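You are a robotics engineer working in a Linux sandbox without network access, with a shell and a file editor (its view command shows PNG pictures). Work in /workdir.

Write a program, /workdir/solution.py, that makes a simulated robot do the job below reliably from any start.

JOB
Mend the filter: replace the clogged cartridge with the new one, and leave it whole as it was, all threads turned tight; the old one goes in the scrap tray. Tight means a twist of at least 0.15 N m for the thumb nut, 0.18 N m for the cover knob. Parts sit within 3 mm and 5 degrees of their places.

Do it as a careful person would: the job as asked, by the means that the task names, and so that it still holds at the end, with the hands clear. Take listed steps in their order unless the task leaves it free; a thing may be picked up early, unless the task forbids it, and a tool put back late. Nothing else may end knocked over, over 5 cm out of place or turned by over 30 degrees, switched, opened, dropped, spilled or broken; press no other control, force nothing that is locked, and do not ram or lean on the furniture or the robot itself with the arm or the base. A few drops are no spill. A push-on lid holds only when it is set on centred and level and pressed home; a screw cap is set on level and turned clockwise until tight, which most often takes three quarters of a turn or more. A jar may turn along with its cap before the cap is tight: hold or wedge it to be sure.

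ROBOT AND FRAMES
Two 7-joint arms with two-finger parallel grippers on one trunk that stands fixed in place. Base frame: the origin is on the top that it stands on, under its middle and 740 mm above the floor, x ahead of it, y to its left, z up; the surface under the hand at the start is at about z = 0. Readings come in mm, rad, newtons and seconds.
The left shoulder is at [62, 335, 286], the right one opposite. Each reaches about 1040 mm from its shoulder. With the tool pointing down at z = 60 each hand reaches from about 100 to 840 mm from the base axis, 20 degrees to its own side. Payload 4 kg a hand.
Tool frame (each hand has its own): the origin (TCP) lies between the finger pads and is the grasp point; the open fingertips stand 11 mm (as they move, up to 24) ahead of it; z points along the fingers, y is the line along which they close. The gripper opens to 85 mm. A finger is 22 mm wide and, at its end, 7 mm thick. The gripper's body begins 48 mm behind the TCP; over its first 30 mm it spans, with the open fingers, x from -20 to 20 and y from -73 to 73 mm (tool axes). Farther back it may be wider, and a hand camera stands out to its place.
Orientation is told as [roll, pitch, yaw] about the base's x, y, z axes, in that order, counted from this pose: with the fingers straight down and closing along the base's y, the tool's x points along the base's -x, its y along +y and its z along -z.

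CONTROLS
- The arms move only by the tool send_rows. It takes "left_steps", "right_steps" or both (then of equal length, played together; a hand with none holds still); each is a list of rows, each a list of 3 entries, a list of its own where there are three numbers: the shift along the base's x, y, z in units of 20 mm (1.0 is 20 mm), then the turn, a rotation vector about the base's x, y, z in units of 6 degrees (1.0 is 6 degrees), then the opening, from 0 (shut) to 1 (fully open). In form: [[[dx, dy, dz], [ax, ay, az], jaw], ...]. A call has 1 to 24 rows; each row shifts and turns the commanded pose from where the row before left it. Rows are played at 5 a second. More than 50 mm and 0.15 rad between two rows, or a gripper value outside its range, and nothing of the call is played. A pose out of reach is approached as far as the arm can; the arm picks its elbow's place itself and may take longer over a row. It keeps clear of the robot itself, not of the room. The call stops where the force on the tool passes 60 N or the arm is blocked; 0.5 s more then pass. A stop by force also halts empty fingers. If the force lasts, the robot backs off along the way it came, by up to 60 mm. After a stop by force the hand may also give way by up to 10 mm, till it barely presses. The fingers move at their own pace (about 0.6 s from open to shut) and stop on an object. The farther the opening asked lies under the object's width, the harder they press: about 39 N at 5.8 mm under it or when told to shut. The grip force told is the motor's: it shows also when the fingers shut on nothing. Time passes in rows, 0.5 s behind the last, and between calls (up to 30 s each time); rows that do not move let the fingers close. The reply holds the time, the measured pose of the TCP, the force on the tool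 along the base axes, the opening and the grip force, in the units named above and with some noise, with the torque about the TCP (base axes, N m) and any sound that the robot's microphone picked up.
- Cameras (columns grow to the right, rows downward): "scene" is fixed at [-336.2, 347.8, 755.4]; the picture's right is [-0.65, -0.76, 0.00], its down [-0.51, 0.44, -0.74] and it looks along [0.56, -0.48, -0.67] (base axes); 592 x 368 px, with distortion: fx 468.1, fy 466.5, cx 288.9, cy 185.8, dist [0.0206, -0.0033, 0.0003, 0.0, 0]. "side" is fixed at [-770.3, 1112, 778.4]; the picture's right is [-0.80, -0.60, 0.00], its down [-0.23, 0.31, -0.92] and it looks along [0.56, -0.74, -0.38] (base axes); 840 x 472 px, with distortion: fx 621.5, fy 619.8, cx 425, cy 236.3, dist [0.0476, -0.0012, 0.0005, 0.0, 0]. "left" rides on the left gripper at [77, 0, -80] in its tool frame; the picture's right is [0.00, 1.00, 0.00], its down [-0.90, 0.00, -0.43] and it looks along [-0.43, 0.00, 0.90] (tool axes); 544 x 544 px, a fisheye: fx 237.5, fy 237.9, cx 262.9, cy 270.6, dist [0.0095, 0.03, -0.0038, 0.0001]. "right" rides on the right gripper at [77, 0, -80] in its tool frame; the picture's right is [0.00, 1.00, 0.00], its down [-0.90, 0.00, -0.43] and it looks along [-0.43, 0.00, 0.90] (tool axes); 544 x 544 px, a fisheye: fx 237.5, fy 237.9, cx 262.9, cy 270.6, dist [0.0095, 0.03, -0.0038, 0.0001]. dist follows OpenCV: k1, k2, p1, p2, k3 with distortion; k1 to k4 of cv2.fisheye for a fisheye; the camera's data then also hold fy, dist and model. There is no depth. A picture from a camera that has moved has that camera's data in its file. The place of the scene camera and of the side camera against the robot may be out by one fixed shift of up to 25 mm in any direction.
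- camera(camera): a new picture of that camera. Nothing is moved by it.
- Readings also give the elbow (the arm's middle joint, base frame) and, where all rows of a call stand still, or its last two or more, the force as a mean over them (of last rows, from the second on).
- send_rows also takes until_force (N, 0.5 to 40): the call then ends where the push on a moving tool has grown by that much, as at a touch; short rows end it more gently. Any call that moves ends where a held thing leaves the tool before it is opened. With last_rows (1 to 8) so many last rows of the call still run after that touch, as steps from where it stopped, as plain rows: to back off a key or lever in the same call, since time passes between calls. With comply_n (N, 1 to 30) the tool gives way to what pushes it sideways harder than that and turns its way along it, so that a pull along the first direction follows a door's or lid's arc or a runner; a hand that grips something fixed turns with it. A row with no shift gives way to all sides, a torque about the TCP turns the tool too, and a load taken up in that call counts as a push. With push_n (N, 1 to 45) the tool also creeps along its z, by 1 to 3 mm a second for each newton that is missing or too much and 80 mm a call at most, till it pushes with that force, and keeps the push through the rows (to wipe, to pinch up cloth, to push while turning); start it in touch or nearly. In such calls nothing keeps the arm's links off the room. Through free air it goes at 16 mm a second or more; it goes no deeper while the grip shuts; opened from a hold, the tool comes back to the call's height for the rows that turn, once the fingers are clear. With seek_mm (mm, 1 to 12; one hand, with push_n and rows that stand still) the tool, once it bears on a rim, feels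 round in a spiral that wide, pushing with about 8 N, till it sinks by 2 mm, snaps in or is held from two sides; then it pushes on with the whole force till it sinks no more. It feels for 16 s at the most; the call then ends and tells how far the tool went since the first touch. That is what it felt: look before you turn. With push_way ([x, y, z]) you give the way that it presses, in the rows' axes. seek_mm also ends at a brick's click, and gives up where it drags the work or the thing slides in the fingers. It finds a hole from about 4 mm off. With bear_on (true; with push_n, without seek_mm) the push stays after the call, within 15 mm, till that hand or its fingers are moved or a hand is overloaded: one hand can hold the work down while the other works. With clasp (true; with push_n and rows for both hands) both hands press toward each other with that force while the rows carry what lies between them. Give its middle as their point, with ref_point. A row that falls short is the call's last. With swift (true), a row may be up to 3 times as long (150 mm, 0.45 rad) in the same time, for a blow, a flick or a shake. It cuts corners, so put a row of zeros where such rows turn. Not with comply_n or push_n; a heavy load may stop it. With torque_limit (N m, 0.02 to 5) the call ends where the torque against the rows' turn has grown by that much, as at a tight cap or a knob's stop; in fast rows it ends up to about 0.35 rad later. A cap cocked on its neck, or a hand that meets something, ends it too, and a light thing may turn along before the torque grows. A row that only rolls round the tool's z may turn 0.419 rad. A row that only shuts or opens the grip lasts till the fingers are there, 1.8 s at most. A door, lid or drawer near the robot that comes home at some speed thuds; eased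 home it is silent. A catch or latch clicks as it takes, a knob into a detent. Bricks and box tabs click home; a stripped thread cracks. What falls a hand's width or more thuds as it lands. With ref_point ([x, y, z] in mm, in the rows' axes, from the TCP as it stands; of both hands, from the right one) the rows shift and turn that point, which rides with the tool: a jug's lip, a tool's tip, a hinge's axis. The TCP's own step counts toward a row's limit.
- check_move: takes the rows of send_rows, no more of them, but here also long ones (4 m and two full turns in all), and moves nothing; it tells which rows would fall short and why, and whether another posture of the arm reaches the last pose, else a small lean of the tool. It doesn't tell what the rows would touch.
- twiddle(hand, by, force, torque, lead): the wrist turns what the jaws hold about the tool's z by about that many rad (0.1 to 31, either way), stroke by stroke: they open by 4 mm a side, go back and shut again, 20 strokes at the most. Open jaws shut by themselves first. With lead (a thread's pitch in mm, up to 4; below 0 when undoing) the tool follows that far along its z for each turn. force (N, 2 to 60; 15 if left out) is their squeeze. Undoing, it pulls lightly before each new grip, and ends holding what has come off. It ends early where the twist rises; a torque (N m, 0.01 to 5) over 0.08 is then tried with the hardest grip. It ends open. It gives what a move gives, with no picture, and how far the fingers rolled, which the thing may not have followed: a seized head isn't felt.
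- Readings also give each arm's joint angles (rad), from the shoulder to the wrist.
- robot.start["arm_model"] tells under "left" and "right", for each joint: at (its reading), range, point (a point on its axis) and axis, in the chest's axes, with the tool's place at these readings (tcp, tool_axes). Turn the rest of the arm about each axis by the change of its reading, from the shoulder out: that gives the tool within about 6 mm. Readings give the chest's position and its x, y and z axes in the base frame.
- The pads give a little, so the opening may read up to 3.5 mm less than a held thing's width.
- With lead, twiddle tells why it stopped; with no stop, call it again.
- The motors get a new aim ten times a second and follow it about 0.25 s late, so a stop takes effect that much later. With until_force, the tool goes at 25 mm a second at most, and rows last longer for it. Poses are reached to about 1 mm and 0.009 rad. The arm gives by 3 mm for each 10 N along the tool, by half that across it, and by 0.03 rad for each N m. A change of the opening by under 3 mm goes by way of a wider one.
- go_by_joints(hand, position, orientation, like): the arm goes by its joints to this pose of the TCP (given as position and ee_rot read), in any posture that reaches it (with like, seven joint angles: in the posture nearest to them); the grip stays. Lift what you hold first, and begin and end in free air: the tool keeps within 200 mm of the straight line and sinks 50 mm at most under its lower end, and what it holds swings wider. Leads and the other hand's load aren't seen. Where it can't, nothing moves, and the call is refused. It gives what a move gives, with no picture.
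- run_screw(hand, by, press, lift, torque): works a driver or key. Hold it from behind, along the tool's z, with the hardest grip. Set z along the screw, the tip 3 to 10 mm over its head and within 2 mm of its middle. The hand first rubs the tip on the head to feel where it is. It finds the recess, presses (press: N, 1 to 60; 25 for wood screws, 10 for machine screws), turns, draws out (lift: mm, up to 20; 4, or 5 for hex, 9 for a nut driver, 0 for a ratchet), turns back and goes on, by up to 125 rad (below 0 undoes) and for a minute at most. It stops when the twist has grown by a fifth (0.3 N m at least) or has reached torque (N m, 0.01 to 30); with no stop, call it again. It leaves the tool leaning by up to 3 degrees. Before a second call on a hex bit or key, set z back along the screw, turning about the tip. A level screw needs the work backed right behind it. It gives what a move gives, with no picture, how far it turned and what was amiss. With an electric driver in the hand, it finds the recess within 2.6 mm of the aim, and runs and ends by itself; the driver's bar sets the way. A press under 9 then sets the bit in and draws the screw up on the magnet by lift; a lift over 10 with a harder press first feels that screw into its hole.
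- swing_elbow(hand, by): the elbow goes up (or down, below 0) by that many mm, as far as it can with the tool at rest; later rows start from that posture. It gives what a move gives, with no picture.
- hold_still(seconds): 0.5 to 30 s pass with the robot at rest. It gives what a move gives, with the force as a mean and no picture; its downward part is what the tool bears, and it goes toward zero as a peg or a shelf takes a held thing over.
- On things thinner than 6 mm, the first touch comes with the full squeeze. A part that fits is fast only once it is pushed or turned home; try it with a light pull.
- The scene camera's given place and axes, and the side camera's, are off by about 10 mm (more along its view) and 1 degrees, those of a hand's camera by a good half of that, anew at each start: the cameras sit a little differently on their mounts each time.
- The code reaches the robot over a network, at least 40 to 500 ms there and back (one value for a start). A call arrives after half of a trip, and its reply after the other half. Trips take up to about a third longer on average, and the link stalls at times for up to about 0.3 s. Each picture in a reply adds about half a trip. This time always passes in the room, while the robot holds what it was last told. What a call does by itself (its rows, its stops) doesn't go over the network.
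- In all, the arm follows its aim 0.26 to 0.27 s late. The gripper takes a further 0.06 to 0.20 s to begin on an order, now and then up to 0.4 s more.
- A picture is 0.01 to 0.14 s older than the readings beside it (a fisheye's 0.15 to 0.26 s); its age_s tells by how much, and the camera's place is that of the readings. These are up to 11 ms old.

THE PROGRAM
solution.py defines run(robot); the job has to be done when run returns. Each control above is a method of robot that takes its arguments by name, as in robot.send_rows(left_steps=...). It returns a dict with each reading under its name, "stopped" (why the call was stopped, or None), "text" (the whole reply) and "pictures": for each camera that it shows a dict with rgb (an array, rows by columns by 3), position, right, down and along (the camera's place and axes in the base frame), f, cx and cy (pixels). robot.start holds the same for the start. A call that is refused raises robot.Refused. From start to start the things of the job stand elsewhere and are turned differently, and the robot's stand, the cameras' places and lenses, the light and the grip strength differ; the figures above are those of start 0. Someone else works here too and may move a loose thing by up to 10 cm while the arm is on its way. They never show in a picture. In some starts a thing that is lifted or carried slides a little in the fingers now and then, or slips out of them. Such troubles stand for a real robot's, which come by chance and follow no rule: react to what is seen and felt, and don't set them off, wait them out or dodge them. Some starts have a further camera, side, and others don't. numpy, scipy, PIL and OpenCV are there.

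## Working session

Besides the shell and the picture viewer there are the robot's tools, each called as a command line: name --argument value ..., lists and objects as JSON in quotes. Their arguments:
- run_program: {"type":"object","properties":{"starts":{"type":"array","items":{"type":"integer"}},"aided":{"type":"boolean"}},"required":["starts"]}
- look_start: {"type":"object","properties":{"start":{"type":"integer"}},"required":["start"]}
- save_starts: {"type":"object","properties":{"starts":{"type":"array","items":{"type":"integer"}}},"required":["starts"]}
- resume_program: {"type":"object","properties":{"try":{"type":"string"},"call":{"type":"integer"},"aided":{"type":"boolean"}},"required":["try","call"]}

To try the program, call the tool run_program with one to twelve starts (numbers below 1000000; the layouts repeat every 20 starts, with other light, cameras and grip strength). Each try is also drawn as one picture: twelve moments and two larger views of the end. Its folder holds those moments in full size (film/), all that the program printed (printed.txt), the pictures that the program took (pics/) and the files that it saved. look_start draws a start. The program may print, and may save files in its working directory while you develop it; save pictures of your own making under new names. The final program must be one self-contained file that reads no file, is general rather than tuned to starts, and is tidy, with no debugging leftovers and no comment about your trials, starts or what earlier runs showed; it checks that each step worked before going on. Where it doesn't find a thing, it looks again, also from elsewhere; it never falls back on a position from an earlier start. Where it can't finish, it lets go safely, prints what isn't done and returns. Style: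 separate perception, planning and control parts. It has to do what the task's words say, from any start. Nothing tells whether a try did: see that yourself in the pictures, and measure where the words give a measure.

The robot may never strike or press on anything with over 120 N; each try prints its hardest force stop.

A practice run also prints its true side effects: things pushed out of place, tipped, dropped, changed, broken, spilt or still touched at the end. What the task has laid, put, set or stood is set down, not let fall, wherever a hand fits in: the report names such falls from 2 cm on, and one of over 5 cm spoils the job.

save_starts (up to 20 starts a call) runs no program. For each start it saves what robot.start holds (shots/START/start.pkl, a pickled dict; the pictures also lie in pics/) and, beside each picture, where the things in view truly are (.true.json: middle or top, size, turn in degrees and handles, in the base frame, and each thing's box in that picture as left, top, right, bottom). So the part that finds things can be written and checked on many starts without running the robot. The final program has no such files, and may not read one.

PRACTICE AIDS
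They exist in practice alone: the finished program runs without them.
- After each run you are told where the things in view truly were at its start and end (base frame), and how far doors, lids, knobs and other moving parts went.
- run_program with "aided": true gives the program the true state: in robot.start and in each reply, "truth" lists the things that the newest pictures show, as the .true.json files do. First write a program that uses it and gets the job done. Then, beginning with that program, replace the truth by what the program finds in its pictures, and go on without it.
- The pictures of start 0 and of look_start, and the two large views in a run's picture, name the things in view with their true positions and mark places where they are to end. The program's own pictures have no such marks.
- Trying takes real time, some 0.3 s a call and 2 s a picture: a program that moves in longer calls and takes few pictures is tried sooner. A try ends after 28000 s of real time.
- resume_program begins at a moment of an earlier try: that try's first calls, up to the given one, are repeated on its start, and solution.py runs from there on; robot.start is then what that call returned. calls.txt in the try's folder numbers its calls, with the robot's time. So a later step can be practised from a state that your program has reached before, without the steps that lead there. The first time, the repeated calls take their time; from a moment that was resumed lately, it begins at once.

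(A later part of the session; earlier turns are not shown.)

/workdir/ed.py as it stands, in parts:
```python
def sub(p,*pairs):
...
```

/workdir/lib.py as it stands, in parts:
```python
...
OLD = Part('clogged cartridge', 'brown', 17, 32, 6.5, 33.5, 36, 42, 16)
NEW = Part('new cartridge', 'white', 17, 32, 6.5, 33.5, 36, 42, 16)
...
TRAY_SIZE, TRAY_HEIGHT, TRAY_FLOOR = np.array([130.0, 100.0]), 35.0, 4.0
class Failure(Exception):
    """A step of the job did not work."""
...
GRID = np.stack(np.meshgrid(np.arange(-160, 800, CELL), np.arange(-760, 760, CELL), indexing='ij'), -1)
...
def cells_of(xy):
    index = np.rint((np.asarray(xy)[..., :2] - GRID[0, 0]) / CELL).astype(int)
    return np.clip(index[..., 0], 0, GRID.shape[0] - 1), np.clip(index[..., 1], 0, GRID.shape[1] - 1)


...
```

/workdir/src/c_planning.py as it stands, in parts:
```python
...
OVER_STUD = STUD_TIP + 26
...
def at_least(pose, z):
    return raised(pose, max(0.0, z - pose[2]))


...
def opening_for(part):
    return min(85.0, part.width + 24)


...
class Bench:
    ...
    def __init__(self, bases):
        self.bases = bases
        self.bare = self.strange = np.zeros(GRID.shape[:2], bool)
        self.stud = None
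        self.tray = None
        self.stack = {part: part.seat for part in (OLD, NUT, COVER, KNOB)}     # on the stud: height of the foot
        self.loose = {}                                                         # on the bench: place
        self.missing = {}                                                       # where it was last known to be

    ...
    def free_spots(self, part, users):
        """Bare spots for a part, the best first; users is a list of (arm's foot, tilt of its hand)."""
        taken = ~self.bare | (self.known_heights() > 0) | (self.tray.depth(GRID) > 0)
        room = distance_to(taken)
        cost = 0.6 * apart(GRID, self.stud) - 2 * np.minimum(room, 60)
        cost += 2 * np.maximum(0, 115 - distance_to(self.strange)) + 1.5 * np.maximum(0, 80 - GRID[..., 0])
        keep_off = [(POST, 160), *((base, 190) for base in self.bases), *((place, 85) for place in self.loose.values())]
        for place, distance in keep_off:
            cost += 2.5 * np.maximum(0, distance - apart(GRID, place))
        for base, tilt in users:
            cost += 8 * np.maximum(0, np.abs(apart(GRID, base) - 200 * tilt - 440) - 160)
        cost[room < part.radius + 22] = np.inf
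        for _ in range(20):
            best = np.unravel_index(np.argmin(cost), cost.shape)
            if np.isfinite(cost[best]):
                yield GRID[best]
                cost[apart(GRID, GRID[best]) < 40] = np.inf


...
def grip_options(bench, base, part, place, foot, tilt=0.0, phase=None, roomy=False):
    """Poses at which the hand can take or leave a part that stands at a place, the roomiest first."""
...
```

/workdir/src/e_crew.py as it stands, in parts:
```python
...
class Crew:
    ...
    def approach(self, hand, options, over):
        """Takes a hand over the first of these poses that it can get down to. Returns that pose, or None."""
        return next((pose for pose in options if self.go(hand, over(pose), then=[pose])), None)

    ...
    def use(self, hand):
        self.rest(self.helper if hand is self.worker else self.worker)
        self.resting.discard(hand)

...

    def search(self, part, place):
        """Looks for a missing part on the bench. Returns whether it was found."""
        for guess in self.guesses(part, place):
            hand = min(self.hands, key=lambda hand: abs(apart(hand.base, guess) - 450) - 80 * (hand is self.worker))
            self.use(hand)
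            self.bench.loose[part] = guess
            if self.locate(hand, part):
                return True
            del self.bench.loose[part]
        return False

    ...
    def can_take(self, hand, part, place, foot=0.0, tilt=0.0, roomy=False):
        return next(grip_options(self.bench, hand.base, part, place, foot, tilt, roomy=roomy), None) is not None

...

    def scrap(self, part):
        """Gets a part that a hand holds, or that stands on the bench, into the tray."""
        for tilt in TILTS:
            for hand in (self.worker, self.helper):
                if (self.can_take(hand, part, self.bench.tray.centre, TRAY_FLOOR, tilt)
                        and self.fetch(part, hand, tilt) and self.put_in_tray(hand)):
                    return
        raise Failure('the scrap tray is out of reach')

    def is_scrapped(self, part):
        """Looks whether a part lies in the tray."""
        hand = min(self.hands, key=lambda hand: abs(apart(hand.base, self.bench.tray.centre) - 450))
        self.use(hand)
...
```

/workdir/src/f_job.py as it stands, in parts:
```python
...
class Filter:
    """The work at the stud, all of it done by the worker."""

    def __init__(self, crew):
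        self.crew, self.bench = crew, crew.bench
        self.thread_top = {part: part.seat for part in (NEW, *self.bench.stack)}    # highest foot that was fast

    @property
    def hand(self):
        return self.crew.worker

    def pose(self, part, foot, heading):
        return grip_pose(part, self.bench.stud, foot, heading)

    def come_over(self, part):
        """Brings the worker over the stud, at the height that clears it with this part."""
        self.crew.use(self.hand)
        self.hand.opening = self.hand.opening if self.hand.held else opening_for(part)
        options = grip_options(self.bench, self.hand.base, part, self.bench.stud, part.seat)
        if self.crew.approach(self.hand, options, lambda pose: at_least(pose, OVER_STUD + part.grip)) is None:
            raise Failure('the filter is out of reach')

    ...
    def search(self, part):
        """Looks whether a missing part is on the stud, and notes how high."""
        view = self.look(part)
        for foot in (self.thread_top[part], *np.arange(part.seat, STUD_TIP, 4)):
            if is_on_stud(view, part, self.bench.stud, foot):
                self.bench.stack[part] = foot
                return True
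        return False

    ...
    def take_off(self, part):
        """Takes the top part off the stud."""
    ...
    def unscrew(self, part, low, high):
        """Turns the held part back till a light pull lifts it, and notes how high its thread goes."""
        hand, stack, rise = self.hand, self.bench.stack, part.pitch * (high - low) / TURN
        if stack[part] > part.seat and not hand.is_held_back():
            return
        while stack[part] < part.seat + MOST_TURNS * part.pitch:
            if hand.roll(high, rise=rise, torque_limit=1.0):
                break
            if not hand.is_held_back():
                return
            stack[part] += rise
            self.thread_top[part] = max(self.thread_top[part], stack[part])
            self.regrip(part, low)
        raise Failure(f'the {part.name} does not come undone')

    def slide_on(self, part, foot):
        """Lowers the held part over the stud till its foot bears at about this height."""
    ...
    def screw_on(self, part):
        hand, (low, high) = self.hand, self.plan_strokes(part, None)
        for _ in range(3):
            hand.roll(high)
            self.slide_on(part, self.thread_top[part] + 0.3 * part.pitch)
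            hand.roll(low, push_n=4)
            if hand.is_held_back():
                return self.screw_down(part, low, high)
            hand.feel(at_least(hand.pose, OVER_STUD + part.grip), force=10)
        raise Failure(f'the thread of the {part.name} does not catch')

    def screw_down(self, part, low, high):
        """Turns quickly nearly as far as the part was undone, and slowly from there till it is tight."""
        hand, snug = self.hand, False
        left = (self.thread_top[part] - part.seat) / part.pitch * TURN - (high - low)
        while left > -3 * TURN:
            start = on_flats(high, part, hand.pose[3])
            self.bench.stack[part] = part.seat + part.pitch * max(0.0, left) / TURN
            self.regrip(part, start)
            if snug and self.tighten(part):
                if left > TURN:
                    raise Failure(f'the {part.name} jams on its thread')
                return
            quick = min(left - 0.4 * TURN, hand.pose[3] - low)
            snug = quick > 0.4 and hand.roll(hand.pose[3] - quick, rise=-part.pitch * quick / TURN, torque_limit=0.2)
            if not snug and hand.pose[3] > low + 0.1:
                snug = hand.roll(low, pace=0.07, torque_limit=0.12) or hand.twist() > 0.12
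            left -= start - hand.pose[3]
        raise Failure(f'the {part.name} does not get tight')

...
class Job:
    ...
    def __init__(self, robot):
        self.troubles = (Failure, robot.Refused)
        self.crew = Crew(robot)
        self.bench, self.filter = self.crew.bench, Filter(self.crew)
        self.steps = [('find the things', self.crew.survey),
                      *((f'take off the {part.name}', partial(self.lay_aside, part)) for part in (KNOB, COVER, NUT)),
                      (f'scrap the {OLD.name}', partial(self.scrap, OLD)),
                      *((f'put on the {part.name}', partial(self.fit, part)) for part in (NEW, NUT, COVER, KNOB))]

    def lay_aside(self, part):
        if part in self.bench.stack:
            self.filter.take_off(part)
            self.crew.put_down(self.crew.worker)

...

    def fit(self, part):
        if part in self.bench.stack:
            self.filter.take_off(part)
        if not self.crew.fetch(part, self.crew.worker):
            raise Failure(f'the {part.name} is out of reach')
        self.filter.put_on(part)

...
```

```bash
cd /workdir && python3 - <<'E'
from ed import sub
sub('c_planning.py',
('''        self.loose = {}                                                         # on''','''        self.thread_top = {part: part.seat for part in (NEW, *self.stack)}      # the highest at which it was fast
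        self.loose = {}                                                         # on'''),
('''        keep_off = [''','''        on_the_way = self.stud + np.linspace(0, 1, 12)[:, None, None, None] * (GRID - self.stud)
        cost += 400 * self.strange[cells_of(on_the_way)].any(0)
        keep_off = ['''))
sub('f_job.py',
(('    """The work at the stud','    def pose('),'''    """The work of one hand at the stud."""

    def __init__(self, crew, hand):
        self.crew, self.bench, self.hand = crew, crew.bench, hand

'''),
(('    def come_over(','    def search('),'''    def gets_over(self, part):
        """Brings the hand over the stud, at the height that clears it with this part. Returns whether it could."""
        self.crew.use(self.hand)
        self.hand.opening = self.hand.opening if self.hand.held else opening_for(part)
        options = grip_options(self.bench, self.hand.base, part, self.bench.stud, part.seat)
        return self.crew.approach(self.hand, options, lambda pose: at_least(pose, OVER_STUD + part.grip)) is not None

    def come_over(self, part):
        if not self.gets_over(part):
            raise Failure('the filter is out of reach')

    def look(self, part):
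        self.come_over(part)
        return self.crew.look(self.hand)

'''),
("for foot in (self.thread_top[part],","for foot in (self.bench.thread_top[part],"),
("self.thread_top[part] = max(self.thread_top[part], stack[part])","self.bench.thread_top[part] = max(self.bench.thread_top[part], stack[part])"),
("self.slide_on(part, self.thread_top[part]","self.slide_on(part, self.bench.thread_top[part]"),
("left = (self.thread_top[part]","left = (self.bench.thread_top[part]"),
("        self.bench, self.filter = self.crew.bench, Filter(self.crew)\n","        self.bench = self.crew.bench\n"),
("    def lay_aside(",'''    @property
    def filter(self):
        return Filter(self.crew, self.crew.worker)

    def lay_aside('''),
(('    def scrap(self','    def fit(self'),'''    def scrap(self, part):
        """The helper takes the part off the stud itself if only that hand reaches the tray upright."""
        crew, tray = self.crew, self.bench.tray.centre
        if part in self.bench.stack:
            work = Filter(crew, crew.helper)
            suits_helper = (crew.can_take(crew.helper, part, tray, TRAY_FLOOR)
                            and not crew.can_take(crew.worker, part, tray, TRAY_FLOOR))
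            (work if suits_helper and work.gets_over(part) else self.filter).take_off(part)
        if part in self.bench.loose or any(hand.held for hand in crew.hands):
            crew.scrap(part)

'''))
sub('e_crew.py',
("            for hand in (self.worker, self.helper):\n                if (self.can_take(hand, part, self.bench.tray","            for hand in sorted((self.worker, self.helper), key=lambda hand: not hand.held):\n                if (self.can_take(hand, part, self.bench.tray"))
E
python3 build.py dev; OMP_NUM_THREADS=1 timeout 570 python3 mock.py 20 21 22 24 26 31 33 35 37 38 39
```

```text
20 ok [] t=833 calls=443 pics=40 maxz=154 cpu=16 l:cover k@320,-72 l:cover@248,-188 l:thumb n@248,48 r:clogged@134,161
21 ok [] t=842 calls=455 pics=40 maxz=154 cpu=15 r:cover k@188,168 r:cover@184,84 r:thumb n@108,140 l:clogged@373,387
22 ok [] t=863 calls=466 pics=44 maxz=174 cpu=18 r:cover k@112,128 r:cover@368,140 r:thumb n@240,0 r:clogged@160,28 r:clogged@281,384
24 ok [] t=838 calls=446 pics=40 maxz=154 cpu=15 r:cover k@196,156 r:cover@204,68 r:thumb n@124,108 l:clogged@391,473
26 ok [] t=867 calls=458 pics=40 maxz=185 cpu=16 r:cover k@188,168 r:cover@136,100 r:thumb n@188,252 l:clogged@509,373
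31 ok [] t=835 calls=442 pics=40 maxz=154 cpu=14 r:cover k@312,112 r:cover@152,164 r:thumb n@256,44 l:clogged@444,461
33 ok [] t=844 calls=451 pics=40 maxz=154 cpu=13 r:cover k@204,148 r:cover@116,148 r:thumb n@156,72 l:clogged@336,453
35 ok [] t=864 calls=455 pics=44 maxz=185 cpu=15 r:cover k@296,112 r:cover@196,156 r:thumb n@372,156 l:clogged@379,433 r:new car@219,71
37 ok [] t=848 calls=455 pics=40 maxz=185 cpu=14 r:cover k@192,160 r:cover@140,92 r:thumb n@108,172 l:clogged@412,478
38 ok [] t=830 calls=441 pics=40 maxz=154 cpu=13 l:cover k@268,-176 l:cover@268,36 l:thumb n@80,-140 r:clogged@197,160
39 ok [] t=826 calls=440 pics=40 maxz=154 cpu=15 r:cover k@188,168 r:cover@160,88 r:thumb n@96,144 l:clogged@418,328
```

run_program --starts '[47,48,49,50,51,52,53,54,55,56,57,58]' --aided true

```text
start 47: the program ran to its end; ended at 988 s after 525 calls; force stops 0; side effects: none; picture: runs/021_start47/film.png
truly, at the start (base frame, mm): new cartridge middle [-4.0, 267.0, 16.0], turned 165.0 degrees; filter cover middle [226.0, 170.0, 67.0], turned -135.0 degrees; thumb nut middle [226.0, 170.0, 80.0], turned -135.0 degrees; cover knob middle [226.0, 170.0, 108.0], turned -135.0 degrees; clogged cartridge middle [226.0, 170.0, 58.0], turned -135.0 degrees; vac scrap top [362.0, 274.0, 4.0], turned -105.0 degrees; filter leaflet middle [435.0, -104.0, 133.0], turned -145.0 degrees; scrap tray middle [362.0, 274.0, 18.0], turned -105.0 degrees
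truly, at the end (base frame, mm): new cartridge middle [225.0, 170.0, 58.0], turned 19.0 degrees; filter cover middle [226.0, 170.0, 67.0], turned -135.0 degrees; thumb nut middle [226.0, 170.0, 80.0], turned -139.0 degrees; cover knob middle [226.0, 170.0, 108.0], turned 70.0 degrees; clogged cartridge middle [360.0, 274.0, 20.0], turned 160.0 degrees; vac scrap top [362.0, 274.0, 4.0], turned -105.0 degrees; filter leaflet middle [435.0, -104.0, 133.0], turned -145.0 degrees
returned at t=987 calls=525 pics=44 cpu=38

start 48: the program ran to its end; ended at 909 s after 533 calls; force stops 0; side effects: none; picture: runs/021_start48/film.png
truly, at the start (base frame, mm): new cartridge middle [32.0, -86.0, 16.0], turned 107.0 degrees; filter cover middle [190.0, 30.0, 67.0], turned -90.0 degrees; thumb nut middle [190.0, 30.0, 80.0], turned -90.0 degrees; cover knob middle [190.0, 30.0, 108.0], turned -90.0 degrees; clogged cartridge middle [190.0, 30.0, 58.0], turned -90.0 degrees; vac scrap top [251.0, 268.0, 4.0], turned -95.0 degrees; filter leaflet middle [545.0, -45.0, 133.0], turned -108.0 degrees; thread sealant tin middle [605.0, 490.0, 38.0], turned -76.0 degrees
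truly, at the end (base frame, mm): new cartridge middle [190.0, 29.0, 58.0], turned -89.0 degrees; filter cover middle [190.0, 30.0, 67.0], turned -90.0 degrees; thumb nut middle [190.0, 30.0, 80.0], turned 131.0 degrees; cover knob middle [190.0, 30.0, 108.0], turned 132.0 degrees; clogged cartridge middle [251.0, 269.0, 20.0], turned -146.0 degrees; vac scrap top [251.0, 268.0, 4.0], turned -95.0 degrees
returned at t=909 calls=533 pics=44 cpu=29

start 49: the program ran to its end; ended at 1172 s after 558 calls; force stops 0; side effects: none; picture: runs/021_start49/film.png
truly, at the start (base frame, mm): new cartridge middle [131.0, -133.0, 16.0], turned -48.0 degrees; filter cover middle [140.0, 130.0, 67.0], turned -90.0 degrees; thumb nut middle [140.0, 130.0, 80.0], turned -90.0 degrees; cover knob middle [140.0, 130.0, 108.0], turned -90.0 degrees; clogged cartridge middle [140.0, 130.0, 58.0], turned -90.0 degrees; vac scrap top [210.0, 371.0, 4.0], turned -94.0 degrees; filter leaflet middle [462.0, 24.0, 133.0], turned -75.0 degrees; thread sealant tin middle [555.0, 590.0, 38.0], turned -76.0 degrees; scrap tray middle [210.0, 371.0, 18.0], turned -94.0 degrees
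truly, at the end (base frame, mm): new cartridge middle [141.0, 129.0, 58.0], turned -67.0 degrees; filter cover middle [140.0, 130.0, 67.0], turned -89.0 degrees; thumb nut middle [140.0, 130.0, 80.0], turned 132.0 degrees; cover knob middle [140.0, 130.0, 108.0], turned 115.0 degrees; clogged cartridge middle [209.0, 372.0, 20.0], turned 122.0 degrees; vac scrap top [210.0, 371.0, 4.0], turned -94.0 degrees
returned at t=1172 calls=558 pics=50 cpu=33

start 50: the program ran to its end; ended at 912 s after 497 calls; force stops 0; side effects: none; picture: runs/021_start50/film.png
truly, at the start (base frame, mm): new cartridge middle [299.0, 73.0, 16.0], turned 175.0 degrees; filter cover middle [190.0, 80.0, 67.0], turned -90.0 degrees; thumb nut middle [190.0, 80.0, 80.0], turned -90.0 degrees; cover knob middle [190.0, 80.0, 108.0], turned -90.0 degrees; clogged cartridge middle [190.0, 80.0, 58.0], turned -90.0 degrees; vac scrap top [192.0, 317.0, 4.0], turned -74.0 degrees; filter leaflet middle [506.0, 145.0, 133.0], turned -70.0 degrees; thread sealant tin middle [605.0, 540.0, 38.0], turned -76.0 degrees
truly, at the end (base frame, mm): new cartridge middle [190.0, 80.0, 58.0], turned -145.0 degrees; filter cover middle [190.0, 80.0, 67.0], turned -91.0 degrees; thumb nut middle [190.0, 80.0, 80.0], turned 132.0 degrees; cover knob middle [190.0, 80.0, 108.0], turned 111.0 degrees; clogged cartridge middle [193.0, 316.0, 20.0], turned -113.0 degrees; vac scrap top [192.0, 317.0, 4.0], turned -74.0 degrees
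returned at t=912 calls=497 pics=40 cpu=26

start 51: the program ran to its end; ended at 1080 s after 502 calls; force stops 0; side effects: none; picture: runs/021_start51/film.png
truly, at the start (base frame, mm): new cartridge middle [222.0, 115.0, 16.0], turned -136.0 degrees; filter cover middle [297.0, 240.0, 67.0], turned -135.0 degrees; thumb nut middle [297.0, 240.0, 80.0], turned -135.0 degrees; cover knob middle [297.0, 240.0, 108.0], turned -135.0 degrees; clogged cartridge middle [297.0, 240.0, 58.0], turned -135.0 degrees; vac scrap top [444.0, 461.0, 4.0], turned -114.0 degrees; filter leaflet middle [459.0, -34.0, 133.0], turned -124.0 degrees; scrap tray middle [444.0, 461.0, 18.0], turned -114.0 degrees
truly, at the end (base frame, mm): new cartridge middle [298.0, 241.0, 58.0], turned 163.0 degrees; filter cover middle [297.0, 241.0, 67.0], turned -136.0 degrees; thumb nut middle [297.0, 240.0, 80.0], turned -147.0 degrees; cover knob middle [297.0, 240.0, 108.0], turned 65.0 degrees; clogged cartridge middle [445.0, 458.0, 20.0], turned -124.0 degrees; vac scrap top [444.0, 461.0, 4.0], turned -114.0 degrees
returned at t=1080 calls=502 pics=40 cpu=27

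start 52: the program ran to its end; ended at 1044 s after 557 calls; force stops 0; side effects: none; picture: runs/021_start52/film.png
truly, at the start (base frame, mm): new cartridge middle [267.0, -226.0, 16.0], turned 36.0 degrees; filter cover middle [190.0, -170.0, 67.0], turned -90.0 degrees; thumb nut middle [190.0, -170.0, 80.0], turned -90.0 degrees; cover knob middle [190.0, -170.0, 108.0], turned -90.0 degrees; clogged cartridge middle [190.0, -170.0, 58.0], turned -90.0 degrees; vac scrap top [188.0, 78.0, 4.0], turned -69.0 degrees; filter leaflet middle [529.0, -306.0, 133.0], turned -98.0 degrees; scrap tray middle [188.0, 78.0, 18.0], turned -69.0 degrees
truly, at the end (base frame, mm): new cartridge middle [190.0, -171.0, 58.0], turned -2.0 degrees; filter cover middle [190.0, -170.0, 67.0], turned -87.0 degrees; thumb nut middle [190.0, -170.0, 80.0], turned 132.0 degrees; cover knob middle [190.0, -170.0, 108.0], turned 97.0 degrees; clogged cartridge middle [189.0, 77.0, 20.0], turned 11.0 degrees; vac scrap top [188.0, 78.0, 4.0], turned -69.0 degrees
returned at t=1044 calls=557 pics=48 cpu=32; 271:the new cartridge does not come to bear on the filter; 422:the cover does not go over the stud

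start 53: the program ran to its end; ended at 975 s after 494 calls; force stops 0; side effects: none; picture: runs/021_start53/film.png
truly, at the start (base frame, mm): new cartridge middle [172.0, 233.0, 16.0], turned 28.0 degrees; filter cover middle [297.0, 240.0, 67.0], turned -135.0 degrees; thumb nut middle [297.0, 240.0, 80.0], turned -135.0 degrees; cover knob middle [297.0, 240.0, 108.0], turned -135.0 degrees; clogged cartridge middle [297.0, 240.0, 58.0], turned -135.0 degrees; vac scrap top [336.0, 453.0, 4.0], turned -135.0 degrees; filter leaflet middle [454.0, 100.0, 133.0], turned -128.0 degrees; scrap tray middle [336.0, 453.0, 18.0], turned -135.0 degrees
truly, at the end (base frame, mm): new cartridge middle [297.0, 241.0, 58.0], turned -104.0 degrees; filter cover middle [297.0, 240.0, 67.0], turned -135.0 degrees; thumb nut middle [297.0, 240.0, 80.0], turned -143.0 degrees; cover knob middle [297.0, 240.0, 108.0], turned 3.0 degrees; clogged cartridge middle [336.0, 453.0, 20.0], turned 156.0 degrees; vac scrap top [336.0, 453.0, 4.0], turned -135.0 degrees
returned at t=974 calls=494 pics=40 cpu=26

start 54: the program ran to its end; ended at 943 s after 547 calls; force stops 0; side effects: none; picture: runs/021_start54/film.png
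truly, at the start (base frame, mm): new cartridge middle [212.0, -187.0, 16.0], turned -38.0 degrees; filter cover middle [240.0, 80.0, 67.0], turned -90.0 degrees; thumb nut middle [240.0, 80.0, 80.0], turned -90.0 degrees; cover knob middle [240.0, 80.0, 108.0], turned -90.0 degrees; clogged cartridge middle [240.0, 80.0, 58.0], turned -90.0 degrees; vac scrap top [296.0, 310.0, 4.0], turned -79.0 degrees; filter leaflet middle [494.0, 56.0, 133.0], turned -94.0 degrees; scrap tray middle [296.0, 310.0, 18.0], turned -79.0 degrees
truly, at the end (base frame, mm): new cartridge middle [239.0, 80.0, 58.0], turned -10.0 degrees; filter cover middle [240.0, 79.0, 66.0], turned -90.0 degrees; thumb nut middle [240.0, 80.0, 80.0], turned 126.0 degrees; cover knob middle [240.0, 80.0, 108.0], turned 100.0 degrees; clogged cartridge middle [297.0, 311.0, 20.0], turned -144.0 degrees; vac scrap top [296.0, 310.0, 4.0], turned -79.0 degrees
returned at t=943 calls=547 pics=44 cpu=29

start 55: the program ran to its end; ended at 1201 s after 609 calls; force stops 0; side effects: none; picture: runs/021_start55/film.png
truly, at the start (base frame, mm): new cartridge middle [31.0, 103.0, 16.0], turned -90.0 degrees; filter cover middle [297.0, 240.0, 67.0], turned -135.0 degrees; thumb nut middle [297.0, 240.0, 80.0], turned -135.0 degrees; cover knob middle [297.0, 240.0, 108.0], turned -135.0 degrees; clogged cartridge middle [297.0, 240.0, 58.0], turned -135.0 degrees; vac scrap top [379.0, 433.0, 4.0], turned -169.0 degrees; filter leaflet middle [539.0, 18.0, 133.0], turned -128.0 degrees; scrap tray middle [379.0, 433.0, 18.0], turned -169.0 degrees
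truly, at the end (base frame, mm): new cartridge middle [296.0, 240.0, 58.0], turned -129.0 degrees; filter cover middle [297.0, 241.0, 67.0], turned 168.0 degrees; thumb nut middle [297.0, 240.0, 80.0], turned -143.0 degrees; cover knob middle [297.0, 240.0, 108.0], turned 62.0 degrees; clogged cartridge middle [379.0, 432.0, 20.0], turned 2.0 degrees; vac scrap top [379.0, 433.0, 4.0], turned -169.0 degrees
returned at t=1201 calls=609 pics=58 cpu=37; 294:the new cartridge does not come to bear on the filter; 323:the new cartridge does not come to bear on the filter; 460:the cover was lost; 478:the cover was lost

start 56: the program ran to its end; ended at 1090 s after 479 calls; force stops 0; side effects: none; picture: runs/021_start56/film.png
truly, at the start (base frame, mm): new cartridge middle [358.0, -156.0, 16.0], turned -94.0 degrees; filter cover middle [255.0, -198.0, 67.0], turned -45.0 degrees; thumb nut middle [255.0, -198.0, 80.0], turned -45.0 degrees; cover knob middle [255.0, -198.0, 108.0], turned -45.0 degrees; clogged cartridge middle [255.0, -198.0, 58.0], turned -45.0 degrees; vac scrap top [151.0, 50.0, 4.0], turned -59.0 degrees; filter leaflet middle [523.0, -93.0, 133.0], turned -44.0 degrees
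truly, at the end (base frame, mm): new cartridge middle [255.0, -198.0, 58.0], turned -50.0 degrees; filter cover middle [254.0, -199.0, 67.0], turned -44.0 degrees; thumb nut middle [255.0, -198.0, 80.0], turned 170.0 degrees; cover knob middle [255.0, -198.0, 108.0], turned 164.0 degrees; clogged cartridge middle [151.0, 51.0, 20.0], turned -104.0 degrees; vac scrap top [151.0, 50.0, 4.0], turned -59.0 degrees; thread sealant tin middle [223.0, 421.0, 38.0], turned -31.0 degrees
returned at t=1089 calls=479 pics=40 cpu=26

start 57: the program ran to its end; ended at 957 s after 514 calls; force stops 0; side effects: none; picture: runs/021_start57/film.png
truly, at the start (base frame, mm): new cartridge middle [37.0, 140.0, 16.0], turned 32.0 degrees; filter cover middle [297.0, 240.0, 67.0], turned -135.0 degrees; thumb nut middle [297.0, 240.0, 80.0], turned -135.0 degrees; cover knob middle [297.0, 240.0, 108.0], turned -135.0 degrees; clogged cartridge middle [297.0, 240.0, 58.0], turned -135.0 degrees; vac scrap top [412.0, 478.0, 4.0], turned -110.0 degrees; filter leaflet middle [455.0, 97.0, 133.0], turned -137.0 degrees; scrap tray middle [412.0, 478.0, 18.0], turned -110.0 degrees
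truly, at the end (base frame, mm): new cartridge middle [297.0, 240.0, 58.0], turned 5.0 degrees; filter cover middle [297.0, 240.0, 67.0], turned -135.0 degrees; thumb nut middle [297.0, 240.0, 80.0], turned -141.0 degrees; cover knob middle [297.0, 240.0, 108.0], turned 63.0 degrees; clogged cartridge middle [412.0, 477.0, 20.0], turned -141.0 degrees; vac scrap top [412.0, 478.0, 4.0], turned -110.0 degrees
returned at t=957 calls=514 pics=40 cpu=26

start 58: the program ran to its end; ended at 771 s after 448 calls; force stops 0; side effects: none; picture: runs/021_start58/film.png
truly, at the start (base frame, mm): new cartridge middle [178.0, -211.0, 16.0], turned -22.0 degrees; filter cover middle [190.0, -70.0, 67.0], turned -90.0 degrees; thumb nut middle [190.0, -70.0, 80.0], turned -90.0 degrees; cover knob middle [190.0, -70.0, 108.0], turned -90.0 degrees; clogged cartridge middle [190.0, -70.0, 58.0], turned -90.0 degrees; vac scrap top [198.0, 160.0, 4.0], turned -124.0 degrees; filter leaflet middle [506.0, 32.0, 133.0], turned -99.0 degrees
truly, at the end (base frame, mm): new cartridge middle [190.0, -69.0, 58.0], turned 12.0 degrees; filter cover middle [190.0, -70.0, 67.0], turned -77.0 degrees; thumb nut middle [190.0, -70.0, 80.0], turned 19.0 degrees; cover knob middle [386.0, -28.0, 14.0], turned 28.0 degrees; clogged cartridge middle [199.0, 158.0, 20.0], turned 161.0 degrees; vac scrap top [198.0, 160.0, 4.0], turned -124.0 degrees; scrap tray middle [198.0, 160.0, 18.0], turned -124.0 degrees
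Stopped, since the cover knob is out of reach. Not done: put on the cover knob.
returned at t=771 calls=448 pics=45 cpu=33; 128:the cover knob was lost; 188:the cover was lost; 428:the cover knob is out of reach; 430:the cover knob is out of reach; 432:the cover knob is out of reach; 434:the cover knob is out of reach
```

```bash
cd /workdir; python3 lv.py 021_start58 122 145 a | cut -c1-170; echo ...; python3 lv.py 021_start58 183 205 a | cut -c1-170
```

```text
122 t211 L roll<unscrew 12 tl=1.0 p 190.3,-70.3,131.5 y-2.096 F -1.2,2.1,0.2 Tz 0.02 w 29.2
123 t213 L feel<is_held_back 6 uf=6 p 190.4,-70.9,138.8 y-2.100 F 0.0,-0.3,-0.2 Tz -0.01 w 29.2
124 t215 L feel<take_off 8 uf=10 p 190.7,-70.9,163.2 y-2.100 F 0.6,-0.3,-0.4 Tz 0.0 w 29.2
125 t218 L roll<take_off 7 p 190.9,-71.6,163.5 y2.089 F 0.8,-0.5,-0.5 Tz -0.02 w 29.2
# put_down left
127 t219 L move<go 1 p 190.5,-70.2,164.7 y2.088 F 0.0,-0.8,0.1 Tz -0.02 w 29.2
128 t220 L move<go 5 p 269.5,-176.5,165.6 y1.963 F 0.1,-0.6,-0.4 Tz 0.01 w 0.0  heard: thud
# !!! TROUBLE the KNOB was lost
# recover
129 t222 L set_jaws<release 1 p 268.9,-175.8,165.7 y1.963 F -0.1,0.0,-0.1 Tz -0.04 w 45.7
130 t224 L feel<back_off 8 uf=10 p 268.0,-175.6,190.7 y1.963 F -0.9,-0.6,-0.6 Tz -0.01 w 45.7
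# find KNOB [ 269.5 -176.5]
# search KNOB [ 269.5 -176.5]
132 t225 L move<go 4 p 268.5,-176.6,140.8 y1.963 F 0.4,0.1,-0.5 Tz 0.03 w 45.7
133 PIC left W178,-211,16 C190,-70,67 N190,-70,80/y-90 K386,-28,14/t55/y28 O190,-70,58 T198,160,4/y-124
fit KNOB foot 0.0 at 283.2,-189.0 d 13.7,-12.5 ph 40 e 0.04 c 0.00 UNSURE err -102.8,-161.0 tf -5
fit KNOB foot 0.0 at 283.2,-189.0 d 13.7,-12.5 ph 40 e 0.04 c 0.00 UNSURE err -102.8,-161.0 tf -5
135 t227 L move<go 2 p 268.4,-178.2,209.7 y1.964 F 0.0,0.0,-0.3 Tz -0.04 w 45.7
136 t230 L move<go 12 p 268.3,-176.3,209.4 y-2.719 F -0.7,-0.5,0.3 Tz 0.0 w 45.7
137 t231 L move<go 3 p 269.3,-176.1,190.4 y-2.723 F 0.4,-0.2,-0.5 Tz -0.01 w 45.7
138 PIC left W178,-211,16 C190,-70,67 N190,-70,80/y-90 K386,-28,14/t55/y28 O190,-70,58 T198,160,4/y-124
fit KNOB foot 0.0 at 266.2,-189.3 d -3.3,-12.8 ph 24 e 0.05 c 0.00 UNSURE err -119.8,-161.3 tf -5
fit KNOB foot 0.0 at 266.2,-189.3 d -3.3,-12.8 ph 24 e 0.05 c 0.00 UNSURE err -119.8,-161.3 tf -5
140 t233 L move<go 1 p 269.2,-176.0,209.2 y-2.723 F 1.2,-0.2,-0.3 Tz -0.01 w 45.7
141 t238 L move<go 23 p 269.1,-175.7,210.1 y0.358 F 0.2,1.0,0.5 Tz -0.01 w 45.7
142 t239 L move<go 3 p 268.1,-175.7,192.3 y0.360 F -0.0,-0.3,-0.4 Tz -0.02 w 45.7
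143 PIC left W178,-211,16 C190,-70,67 N190,-70,80/y-90 K386,-28,14/t55/y28 O190,-70,58 T198,160,4/y-124
fit KNOB foot 0.0 at 263.5,-185.7 d -6.0,-9.2 ph 10 e 0.06 c 0.00 UNSURE err -122.5,-157.7 tf -5
fit KNOB foot 0.0 at 263.5,-185.7 d -6.0,-9.2 ph 10 e 0.06 c 0.00 UNSURE err -122.5,-157.7 tf -5
145 t241 L move<go 5 p 267.7,-178.9,380.9 y0.359 F 0.5,-1.2,-0.1 Tz 0.0 w 45.7
...
184 t296 L move<go 1 p 190.7,-70.2,210.5 y1.888 F -0.4,-0.8,-0.6 Tz -0.03 w 51.9
185 t297 L move<go 5 p 268.0,-176.8,209.7 y1.962 F 0.2,-0.4,0.1 Tz -0.01 w 51.9
186 t299 L move<go 5 p 267.5,-176.4,145.4 y1.962 F 0.6,-0.2,-1.1 Tz 0.01 w 51.9
187 PIC left W178,-211,16 C267,-175,120 N190,-70,80/y-90 K386,-28,14/t55/y28 O190,-70,58 T198,160,4/y-124
188 t302 L feel<lower 19 uf=4.0 p 268.5,-176.0,100.2 y1.962 F 0.4,0.3,-0.4 Tz 0.02 w 41.8 STOP14 held thing
# !!! TROUBLE the cover was lost
# recover
189 t303 L set_jaws<release 1 p 268.5,-176.0,100.0 y1.962 F -0.1,-0.0,-0.3 Tz -0.02 w 57.4
190 t309 L feel<back_off 24 uf=10 p 268.3,-175.7,191.5 y1.962 F 0.3,0.0,-0.5 Tz 0.03 w 57.4
# find cover [ 268.5 -176. ]
# search cover [ 268.5 -176. ]
192 t310 L move<go 3 p 268.8,-174.5,181.3 y1.962 F -0.1,0.1,-0.1 Tz 0.03 w 57.4
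193 PIC left W178,-211,16 C267,-176,31 N190,-70,80/y-90 K386,-28,14/t55/y28 O190,-70,58 T198,160,4/y-124
fit cover foot 0.0 at 267.9,-177.0 d -0.6,-1.0 ph 60 e 0.58 c 1.00  err 0.9,-1.0 tf 0
# search -> True
# find -> True
# take_off NUT
195 t312 L move<go 5 p 189.8,-69.9,159.9 y1.887 F -0.5,0.4,-0.2 Tz -0.01 w 56.0
196 PIC left W178,-211,16 C267,-176,31 N190,-70,80/y-90 K386,-28,14/t55/y28 O190,-70,58 T198,160,4/y-124
fit NUT foot 74.0 at 190.2,-72.5 d 0.1,-1.7 ph 60 e 0.74 c 0.88  err 0.2,-2.5 tf 74
# plan_strokes NUT -4.875810302643093e-16
# plan_strokes -> (np.float64(-3.351640475396514), np.float64(0.8371497293898766))
198 t315 L roll<take_off 7 p 189.3,-71.5,160.3 y-0.213 F 0.9,0.1,0.1 Tz -0.01 w 56.0
199 t316 L move<close_on 1 p 190.2,-70.4,144.8 y-0.208 F 0.1,-0.3,-0.4 Tz 0.0 w 56.0
200 t319 L feel<close_on 13 uf=4.0 p 190.0,-69.8,98.9 y-0.208 F 0.5,-0.3,0.2 Tz 0.0 w 56.0
201 t320 L set_jaws<grip 1 p 190.0,-69.9,99.2 y-0.208 F -0.1,-0.2,0.3 Tz -0.07 w 31.3
202 t324 L roll<unscrew 12 tl=1.0 p 190.0,-70.0,100.0 y-2.297 F 0.2,4.7,-0.1 Tz 0.01 w 31.3
203 t325 L feel<is_held_back 6 uf=6 p 190.0,-70.0,100.0 y-2.300 F 0.6,1.0,0.2 Tz 0.02 w 31.3 STOP4 force on
204 t327 L set_jaws<release 1 p 190.0,-71.3,100.0 y-2.300 F -0.0,1.1,-0.1 Tz -0.02 w 47.9
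205 t331 L roll<regrip 12 p 189.9,-71.1,100.3 y-0.210 F 0.7,0.5,0.3 Tz 0.01 w 47.9
```

```bash
cd /workdir && python3 lv.py 021_start52 262 280 a | cut -c1-150; echo ...; python3 lv.py 021_start52 405 430 a | cut -c1-150
```

```text
262 t476 L move<close_on 1 p 267.8,-227.8,79.8 y2.428 F 0.9,0.1,1.6 Tz 0.0 w 57.8
263 t480 L feel<close_on 13 uf=4.0 p 267.2,-226.6,35.1 y2.428 F 0.9,-0.2,-0.2 Tz 0.0 w 57.8
264 t481 L set_jaws<grip 1 p 267.2,-226.6,35.1 y2.428 F 0.1,-0.1,0.0 Tz 0.01 w 33.3
265 t482 L move<pick 2 p 267.6,-226.1,74.6 y2.430 F 0.4,0.2,-0.1 Tz -0.03 w 33.3
# pick -> True
# fetch -> True
# put_on NEW
267 t483 L move<go 3 p 267.2,-226.2,164.0 y2.430 F -0.3,-0.3,-1.0 Tz -0.02 w 33.3
268 t485 L move<go 7 p 190.3,-170.5,170.8 y1.829 F -0.1,0.1,0.2 Tz 0.0 w 32.6
# slide_on NEW 42
269 t486 L move<slide_on 2 p 190.6,-171.2,154.1 y1.829 F -0.7,0.0,-1.1 Tz 0.03 w 32.6
270 t492 L feel<is_caught 24 uf=4 p 191.0,-170.3,108.7 y1.829 F -0.4,-0.8,0.4 Tz 0.01 w 32.6
271 t496 L feel<is_caught 19 uf=4 p 190.7,-170.0,71.9 y1.829 F 0.1,-0.3,-0.4 Tz 0.0 w 32.6
# !!! TROUBLE the NEW does not come to bear on the filter
# recover
272 t502 L feel<back_off 24 uf=10 p 191.2,-170.6,164.3 y1.829 F 0.1,0.0,0.2 Tz 0.01 w 32.6
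273 t504 L feel<back_off 7 uf=10 p 190.3,-170.8,191.5 y1.829 F -0.5,0.2,-0.8 Tz 0.02 w 32.6
# put_down left
275 t507 L move<go 13 p 80.4,-141.2,165.7 y0.063 F -0.3,0.8,0.7 Tz 0.0 w 32.6
276 t509 L move<go 4 p 80.0,-140.8,126.8 y0.058 F 0.1,0.1,-0.3 Tz 0.05 w 32.6
277 PIC left W81,-141,115/t1 C248,-52,31 N153,-52,6/y57 K320,-152,11/y57 O189,77,20 T188,78,4/y-69
278 t514 L feel<lower 19 uf=4.0 p 80.5,-140.2,54.6 y0.059 F -0.5,0.5,-0.2 Tz -0.03 w 32.6
279 t517 L feel<lower 15 uf=4.0 p 80.9,-140.9,28.2 y0.058 F 0.3,0.1,0.2 Tz -0.01 w 32.6 STOP15 force on
280 t519 L set_jaws<release 1 p 80.9,-141.0,28.2 y0.058 F 0.1,0.1,0.2 Tz -0.01 w 50.0
...
405 t743 L move<go 4 p 247.9,-51.2,209.4 y1.536 F 0.9,0.9,-1.0 Tz -0.04 w 51.4
406 t745 L move<go 5 p 190.0,-170.8,210.7 y1.826 F -0.3,0.2,-0.5 Tz 0.01 w 51.4
407 t746 L move<go 3 p 189.7,-170.6,191.2 y1.824 F 0.1,-0.1,-1.0 Tz 0.01 w 51.4
# slide_on cover 36
408 t747 L move<slide_on 2 p 190.4,-170.6,176.4 y1.824 F -0.5,-0.1,0.0 Tz 0.02 w 51.4
409 t748 L true_up<slide_on 2 p 189.9,-170.9,174.4 y1.831 F -0.5,0.2,0.3 Tz -0.01 w 51.4
410 t753 L feel<is_caught 24 uf=4 p 189.4,-170.5,127.3 y1.829 F 0.2,-0.2,-0.9 Tz 0.03 w 51.4
411 t758 L feel<is_caught 22 uf=4 p 190.1,-171.0,95.7 y1.829 F 0.5,0.3,-0.1 Tz 0.01 w 51.4 STOP19 force on
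412 t759 L feel<is_caught 6 uf=6 p 189.9,-170.9,95.8 y1.829 F 0.2,0.9,-1.0 Tz 0.0 w 51.4 STOP4 force on
413 t767 L seek<slide_on 3 push_n=8 seek_mm=4 p 189.8,-169.5,95.7 y1.834 F -0.5,1.9,7.2 Tz 0.02 w 51.4 STOP3 it sank
414 t768 L feel<is_caught 6 uf=6 p 189.8,-169.5,95.7 y1.834 F 0.5,0.3,0.7 Tz 0.01 w 51.4 STOP4 force on
415 t773 L feel<slide_on 21 uf=10 p 189.1,-169.0,176.6 y1.834 F 0.0,-0.1,0.4 Tz 0.0 w 51.4
416 t774 L move<slide_on 2 p 190.1,-170.2,175.9 y1.825 F 0.1,-0.9,0.0 Tz 0.01 w 51.4
417 t779 L feel<is_caught 24 uf=4 p 189.3,-170.0,130.5 y1.825 F 0.0,0.4,-0.4 Tz 0.02 w 51.4
418 t784 L feel<is_caught 22 uf=4 p 189.7,-170.6,95.8 y1.825 F -0.3,0.9,-0.5 Tz 0.0 w 51.4 STOP21 force on
419 t785 L feel<is_caught 6 uf=6 p 189.6,-170.7,95.8 y1.825 F 0.4,1.2,0.0 Tz -0.01 w 51.4 STOP4 force on
420 t803 L seek<slide_on 3 push_n=8 seek_mm=4 p 189.2,-169.8,95.7 y1.825 F 0.7,0.5,7.3 Tz 0.05 w 51.4  the left tool went since the first touch: [-0.3
421 t804 L feel<is_caught 6 uf=6 p 189.4,-170.0,95.6 y1.825 F -0.7,-0.7,1.7 Tz -0.03 w 51.4 STOP4 force on
422 t809 L feel<slide_on 21 uf=10 p 189.6,-170.4,175.4 y1.825 F 0.5,0.0,-0.8 Tz -0.04 w 51.4
# !!! TROUBLE the cover does not go over the stud
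# recover
423 t810 L feel<back_off 5 uf=10 p 189.2,-169.9,190.4 y1.825 F -0.9,0.4,-0.5 Tz 0.0 w 51.4
# put_down left
425 t812 L move<go 1 p 189.1,-169.4,210.3 y1.825 F 0.2,-0.7,0.2 Tz 0.01 w 51.4
426 t814 L move<go 5 p 247.2,-50.2,210.2 y1.532 F -0.3,0.0,-0.6 Tz -0.01 w 51.4
427 t815 L move<go 5 p 246.7,-51.6,145.9 y1.534 F 0.4,-0.1,-0.8 Tz 0.0 w 51.4
428 PIC left W190,-171,58 C246,-51,117/t1 N190,-170,80/y132 K320,-152,11/y57 O189,77,20 T188,78,4/y-69
429 t820 L feel<lower 19 uf=4.0 p 247.8,-51.6,74.8 y1.534 F 0.5,-0.1,-1.3 Tz -0.03 w 51.4
430 t823 L feel<lower 15 uf=4.0 p 247.5,-51.6,59.9 y1.534 F -0.2,0.7,1.1 Tz 0.0 w 51.4 STOP10 force on
```

```bash
cd /workdir && python3 lv.py 021_start55 262 330 a | grep -v "check NO" | cut -c1-140 | grep -E "PIC|grip|STOP|TROU|is_caught|release"; echo ...; python3 lv.py 021_start55 452 500 a | grep -v "check NO"| cut -c1-150| grep -E "PIC|grip|STOP|TROU|is_caught|release|heard|fit"
```

```text
264 PIC right W31,103,16 C180,180,31 N219,103,6/y143 K307,112,11/y-29 O379,432,20 T379,433,4/y-169
268 t541 R set_jaws<grip 1 p 30.7,106.2,35.6 y-1.508 F 0.1,-0.2,-0.0 Tz -0.02 w 34.0
272 PIC right W276,32,106/t1 C180,180,31 N219,103,6/y143 K307,112,11/y-29 O379,432,20 T379,433,4/y-169
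274 t555 R feel<lower 15 uf=4.0 p 278.2,34.8,35.5 y-2.109 F 0.1,0.1,0.9 Tz 0.03 w 32.8 STOP13 force on
275 t556 R set_jaws<release 1 p 278.2,34.8,35.4 y-2.109 F -0.2,0.0,0.0 Tz 0.01 w 49.9
277 PIC right W277,32,16 C180,180,31 N219,103,6/y143 K307,112,11/y-29 O379,432,20 T379,433,4/y-169
280 PIC right W277,32,16 C180,180,31 N219,103,6/y143 K307,112,11/y-29 O379,432,20 T379,433,4/y-169
284 PIC right W277,32,16 C180,180,31 N219,103,6/y143 K307,112,11/y-29 O379,432,20 T379,433,4/y-169
287 t571 R set_jaws<grip 1 p 276.3,31.7,35.5 y-2.110 F -0.1,-0.1,0.1 Tz 0.01 w 32.7
293 t584 R feel<is_caught 24 uf=4 p 297.3,240.3,108.8 y-1.967 F 0.2,-0.3,-0.1 Tz -0.01 w 32.7
294 t588 R feel<is_caught 19 uf=4 p 296.9,240.3,74.0 y-1.967 F -0.9,-0.1,0.6 Tz 0.02 w 32.7
# !!! TROUBLE the NEW does not come to bear on the filter
300 PIC right W380,159,110 C180,180,31 N219,103,6/y143 K307,112,11/y-29 O379,432,20 T379,433,4/y-169
302 t610 R feel<lower 15 uf=4.0 p 379.4,159.9,32.0 y3.138 F -0.1,0.1,1.0 Tz -0.01 w 32.7 STOP15 force on
303 t611 R set_jaws<release 1 p 379.4,159.9,31.9 y3.138 F 0.1,0.1,0.1 Tz 0.02 w 49.7
305 PIC right W380,160,16 C180,180,31 N219,103,6/y143 K307,112,11/y-29 O379,432,20 T379,433,4/y-169
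308 PIC right W380,160,16 C180,180,31 N219,103,6/y143 K307,112,11/y-29 O379,432,20 T379,433,4/y-169
313 PIC right W380,160,16 C180,180,31 N219,103,6/y143 K307,112,11/y-29 O379,432,20 T379,433,4/y-169
316 t630 R set_jaws<grip 1 p 379.3,159.0,35.3 y3.135 F -0.0,-0.2,0.3 Tz 0.01 w 33.0
322 t642 R feel<is_caught 24 uf=4 p 295.9,239.5,108.8 y-1.967 F -0.4,0.1,-0.4 Tz 0.03 w 33.0
323 t647 R feel<is_caught 19 uf=4 p 295.9,239.4,74.5 y-1.967 F 0.2,0.2,1.4 Tz 0.0 w 33.0
# !!! TROUBLE the NEW does not come to bear on the filter
329 PIC right W381,161,109 C180,180,31 N219,103,6/y143 K307,112,11/y-29 O379,432,20 T379,433,4/y-169
...
454 PIC right W296,240,58 C180,180,31 N297,240,80/y-143 K307,112,11/y-29 O379,432,20 T379,433,4/y-169
fit cover foot 0.0 at 179.9,179.5 d -0.0,-0.4 ph 60 e 0.68 c 1.00  err -0.1,-0.5 tf 0
457 t924 R set_jaws<grip 1 p 180.3,179.7,55.5 y-2.295 F 0.1,0.0,-0.0 Tz 0.01 w 52.5
460 t928 R move<go 4 p 180.8,179.4,209.3 y-2.294 F 0.3,-0.8,0.2 Tz -0.01 w 42.2  heard: thud
# !!! TROUBLE the cover was lost
461 t929 R set_jaws<release 1 p 180.7,179.4,208.8 y-2.295 F 0.5,0.1,-0.2 Tz -0.02 w 58.1
465 PIC right W296,240,58 C178,179,31 N297,240,80/y-143 K307,112,11/y-29 O379,432,20 T379,433,4/y-169
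fit cover foot 0.0 at 178.5,179.1 d -2.3,-0.3 e 0.73 c 1.00  err 0.5,0.1 tf 0
468 PIC right W296,240,58 C178,179,31 N297,240,80/y-143 K307,112,11/y-29 O379,432,20 T379,433,4/y-169
fit cover foot 0.0 at 178.6,179.2 d 0.1,0.0 e 0.73 c 1.00  err 0.6,0.2 tf 0
472 PIC right W296,240,58 C178,179,31 N297,240,80/y-143 K307,112,11/y-29 O379,432,20 T379,433,4/y-169
fit cover foot 0.0 at 178.5,179.0 d -0.1,-0.2 e 0.69 c 1.00  err 0.5,-0.0 tf 0
475 t945 R set_jaws<grip 1 p 177.5,179.2,55.3 y-1.799 F -0.1,-0.1,0.1 Tz 0.01 w 52.3
478 t948 R move<go 4 p 177.6,179.8,96.1 y-1.800 F 0.3,0.1,1.4 Tz -0.01 w 41.7 STOP1 held thing
# !!! TROUBLE the cover was lost
479 t949 R set_jaws<release 1 p 177.7,178.8,94.9 y-1.800 F -0.0,0.1,0.1 Tz -0.01 w 57.8
484 PIC right W296,240,58 C178,179,31 N297,240,80/y-143 K307,112,11/y-29 O379,432,20 T379,433,4/y-169
fit cover foot 0.0 at 177.9,178.8 d 0.3,-1.0 e 0.73 c 1.00  err -0.1,-0.2 tf 0
487 PIC right W296,240,58 C178,179,31 N297,240,80/y-143 K307,112,11/y-29 O379,432,20 T379,433,4/y-169
fit cover foot 0.0 at 177.8,178.7 d -0.1,-0.1 e 0.72 c 1.00  err -0.2,-0.3 tf 0
491 PIC right W296,240,58 C178,179,31 N297,240,80/y-143 K307,112,11/y-29 O379,432,20 T379,433,4/y-169
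fit cover foot 0.0 at 177.5,178.6 d -0.3,-0.1 e 0.69 c 1.00  err -0.5,-0.4 tf 0
495 t971 R set_jaws<grip 1 p 177.2,178.0,56.1 y-1.800 F -0.3,0.1,0.1 Tz 0.0 w 51.5
```

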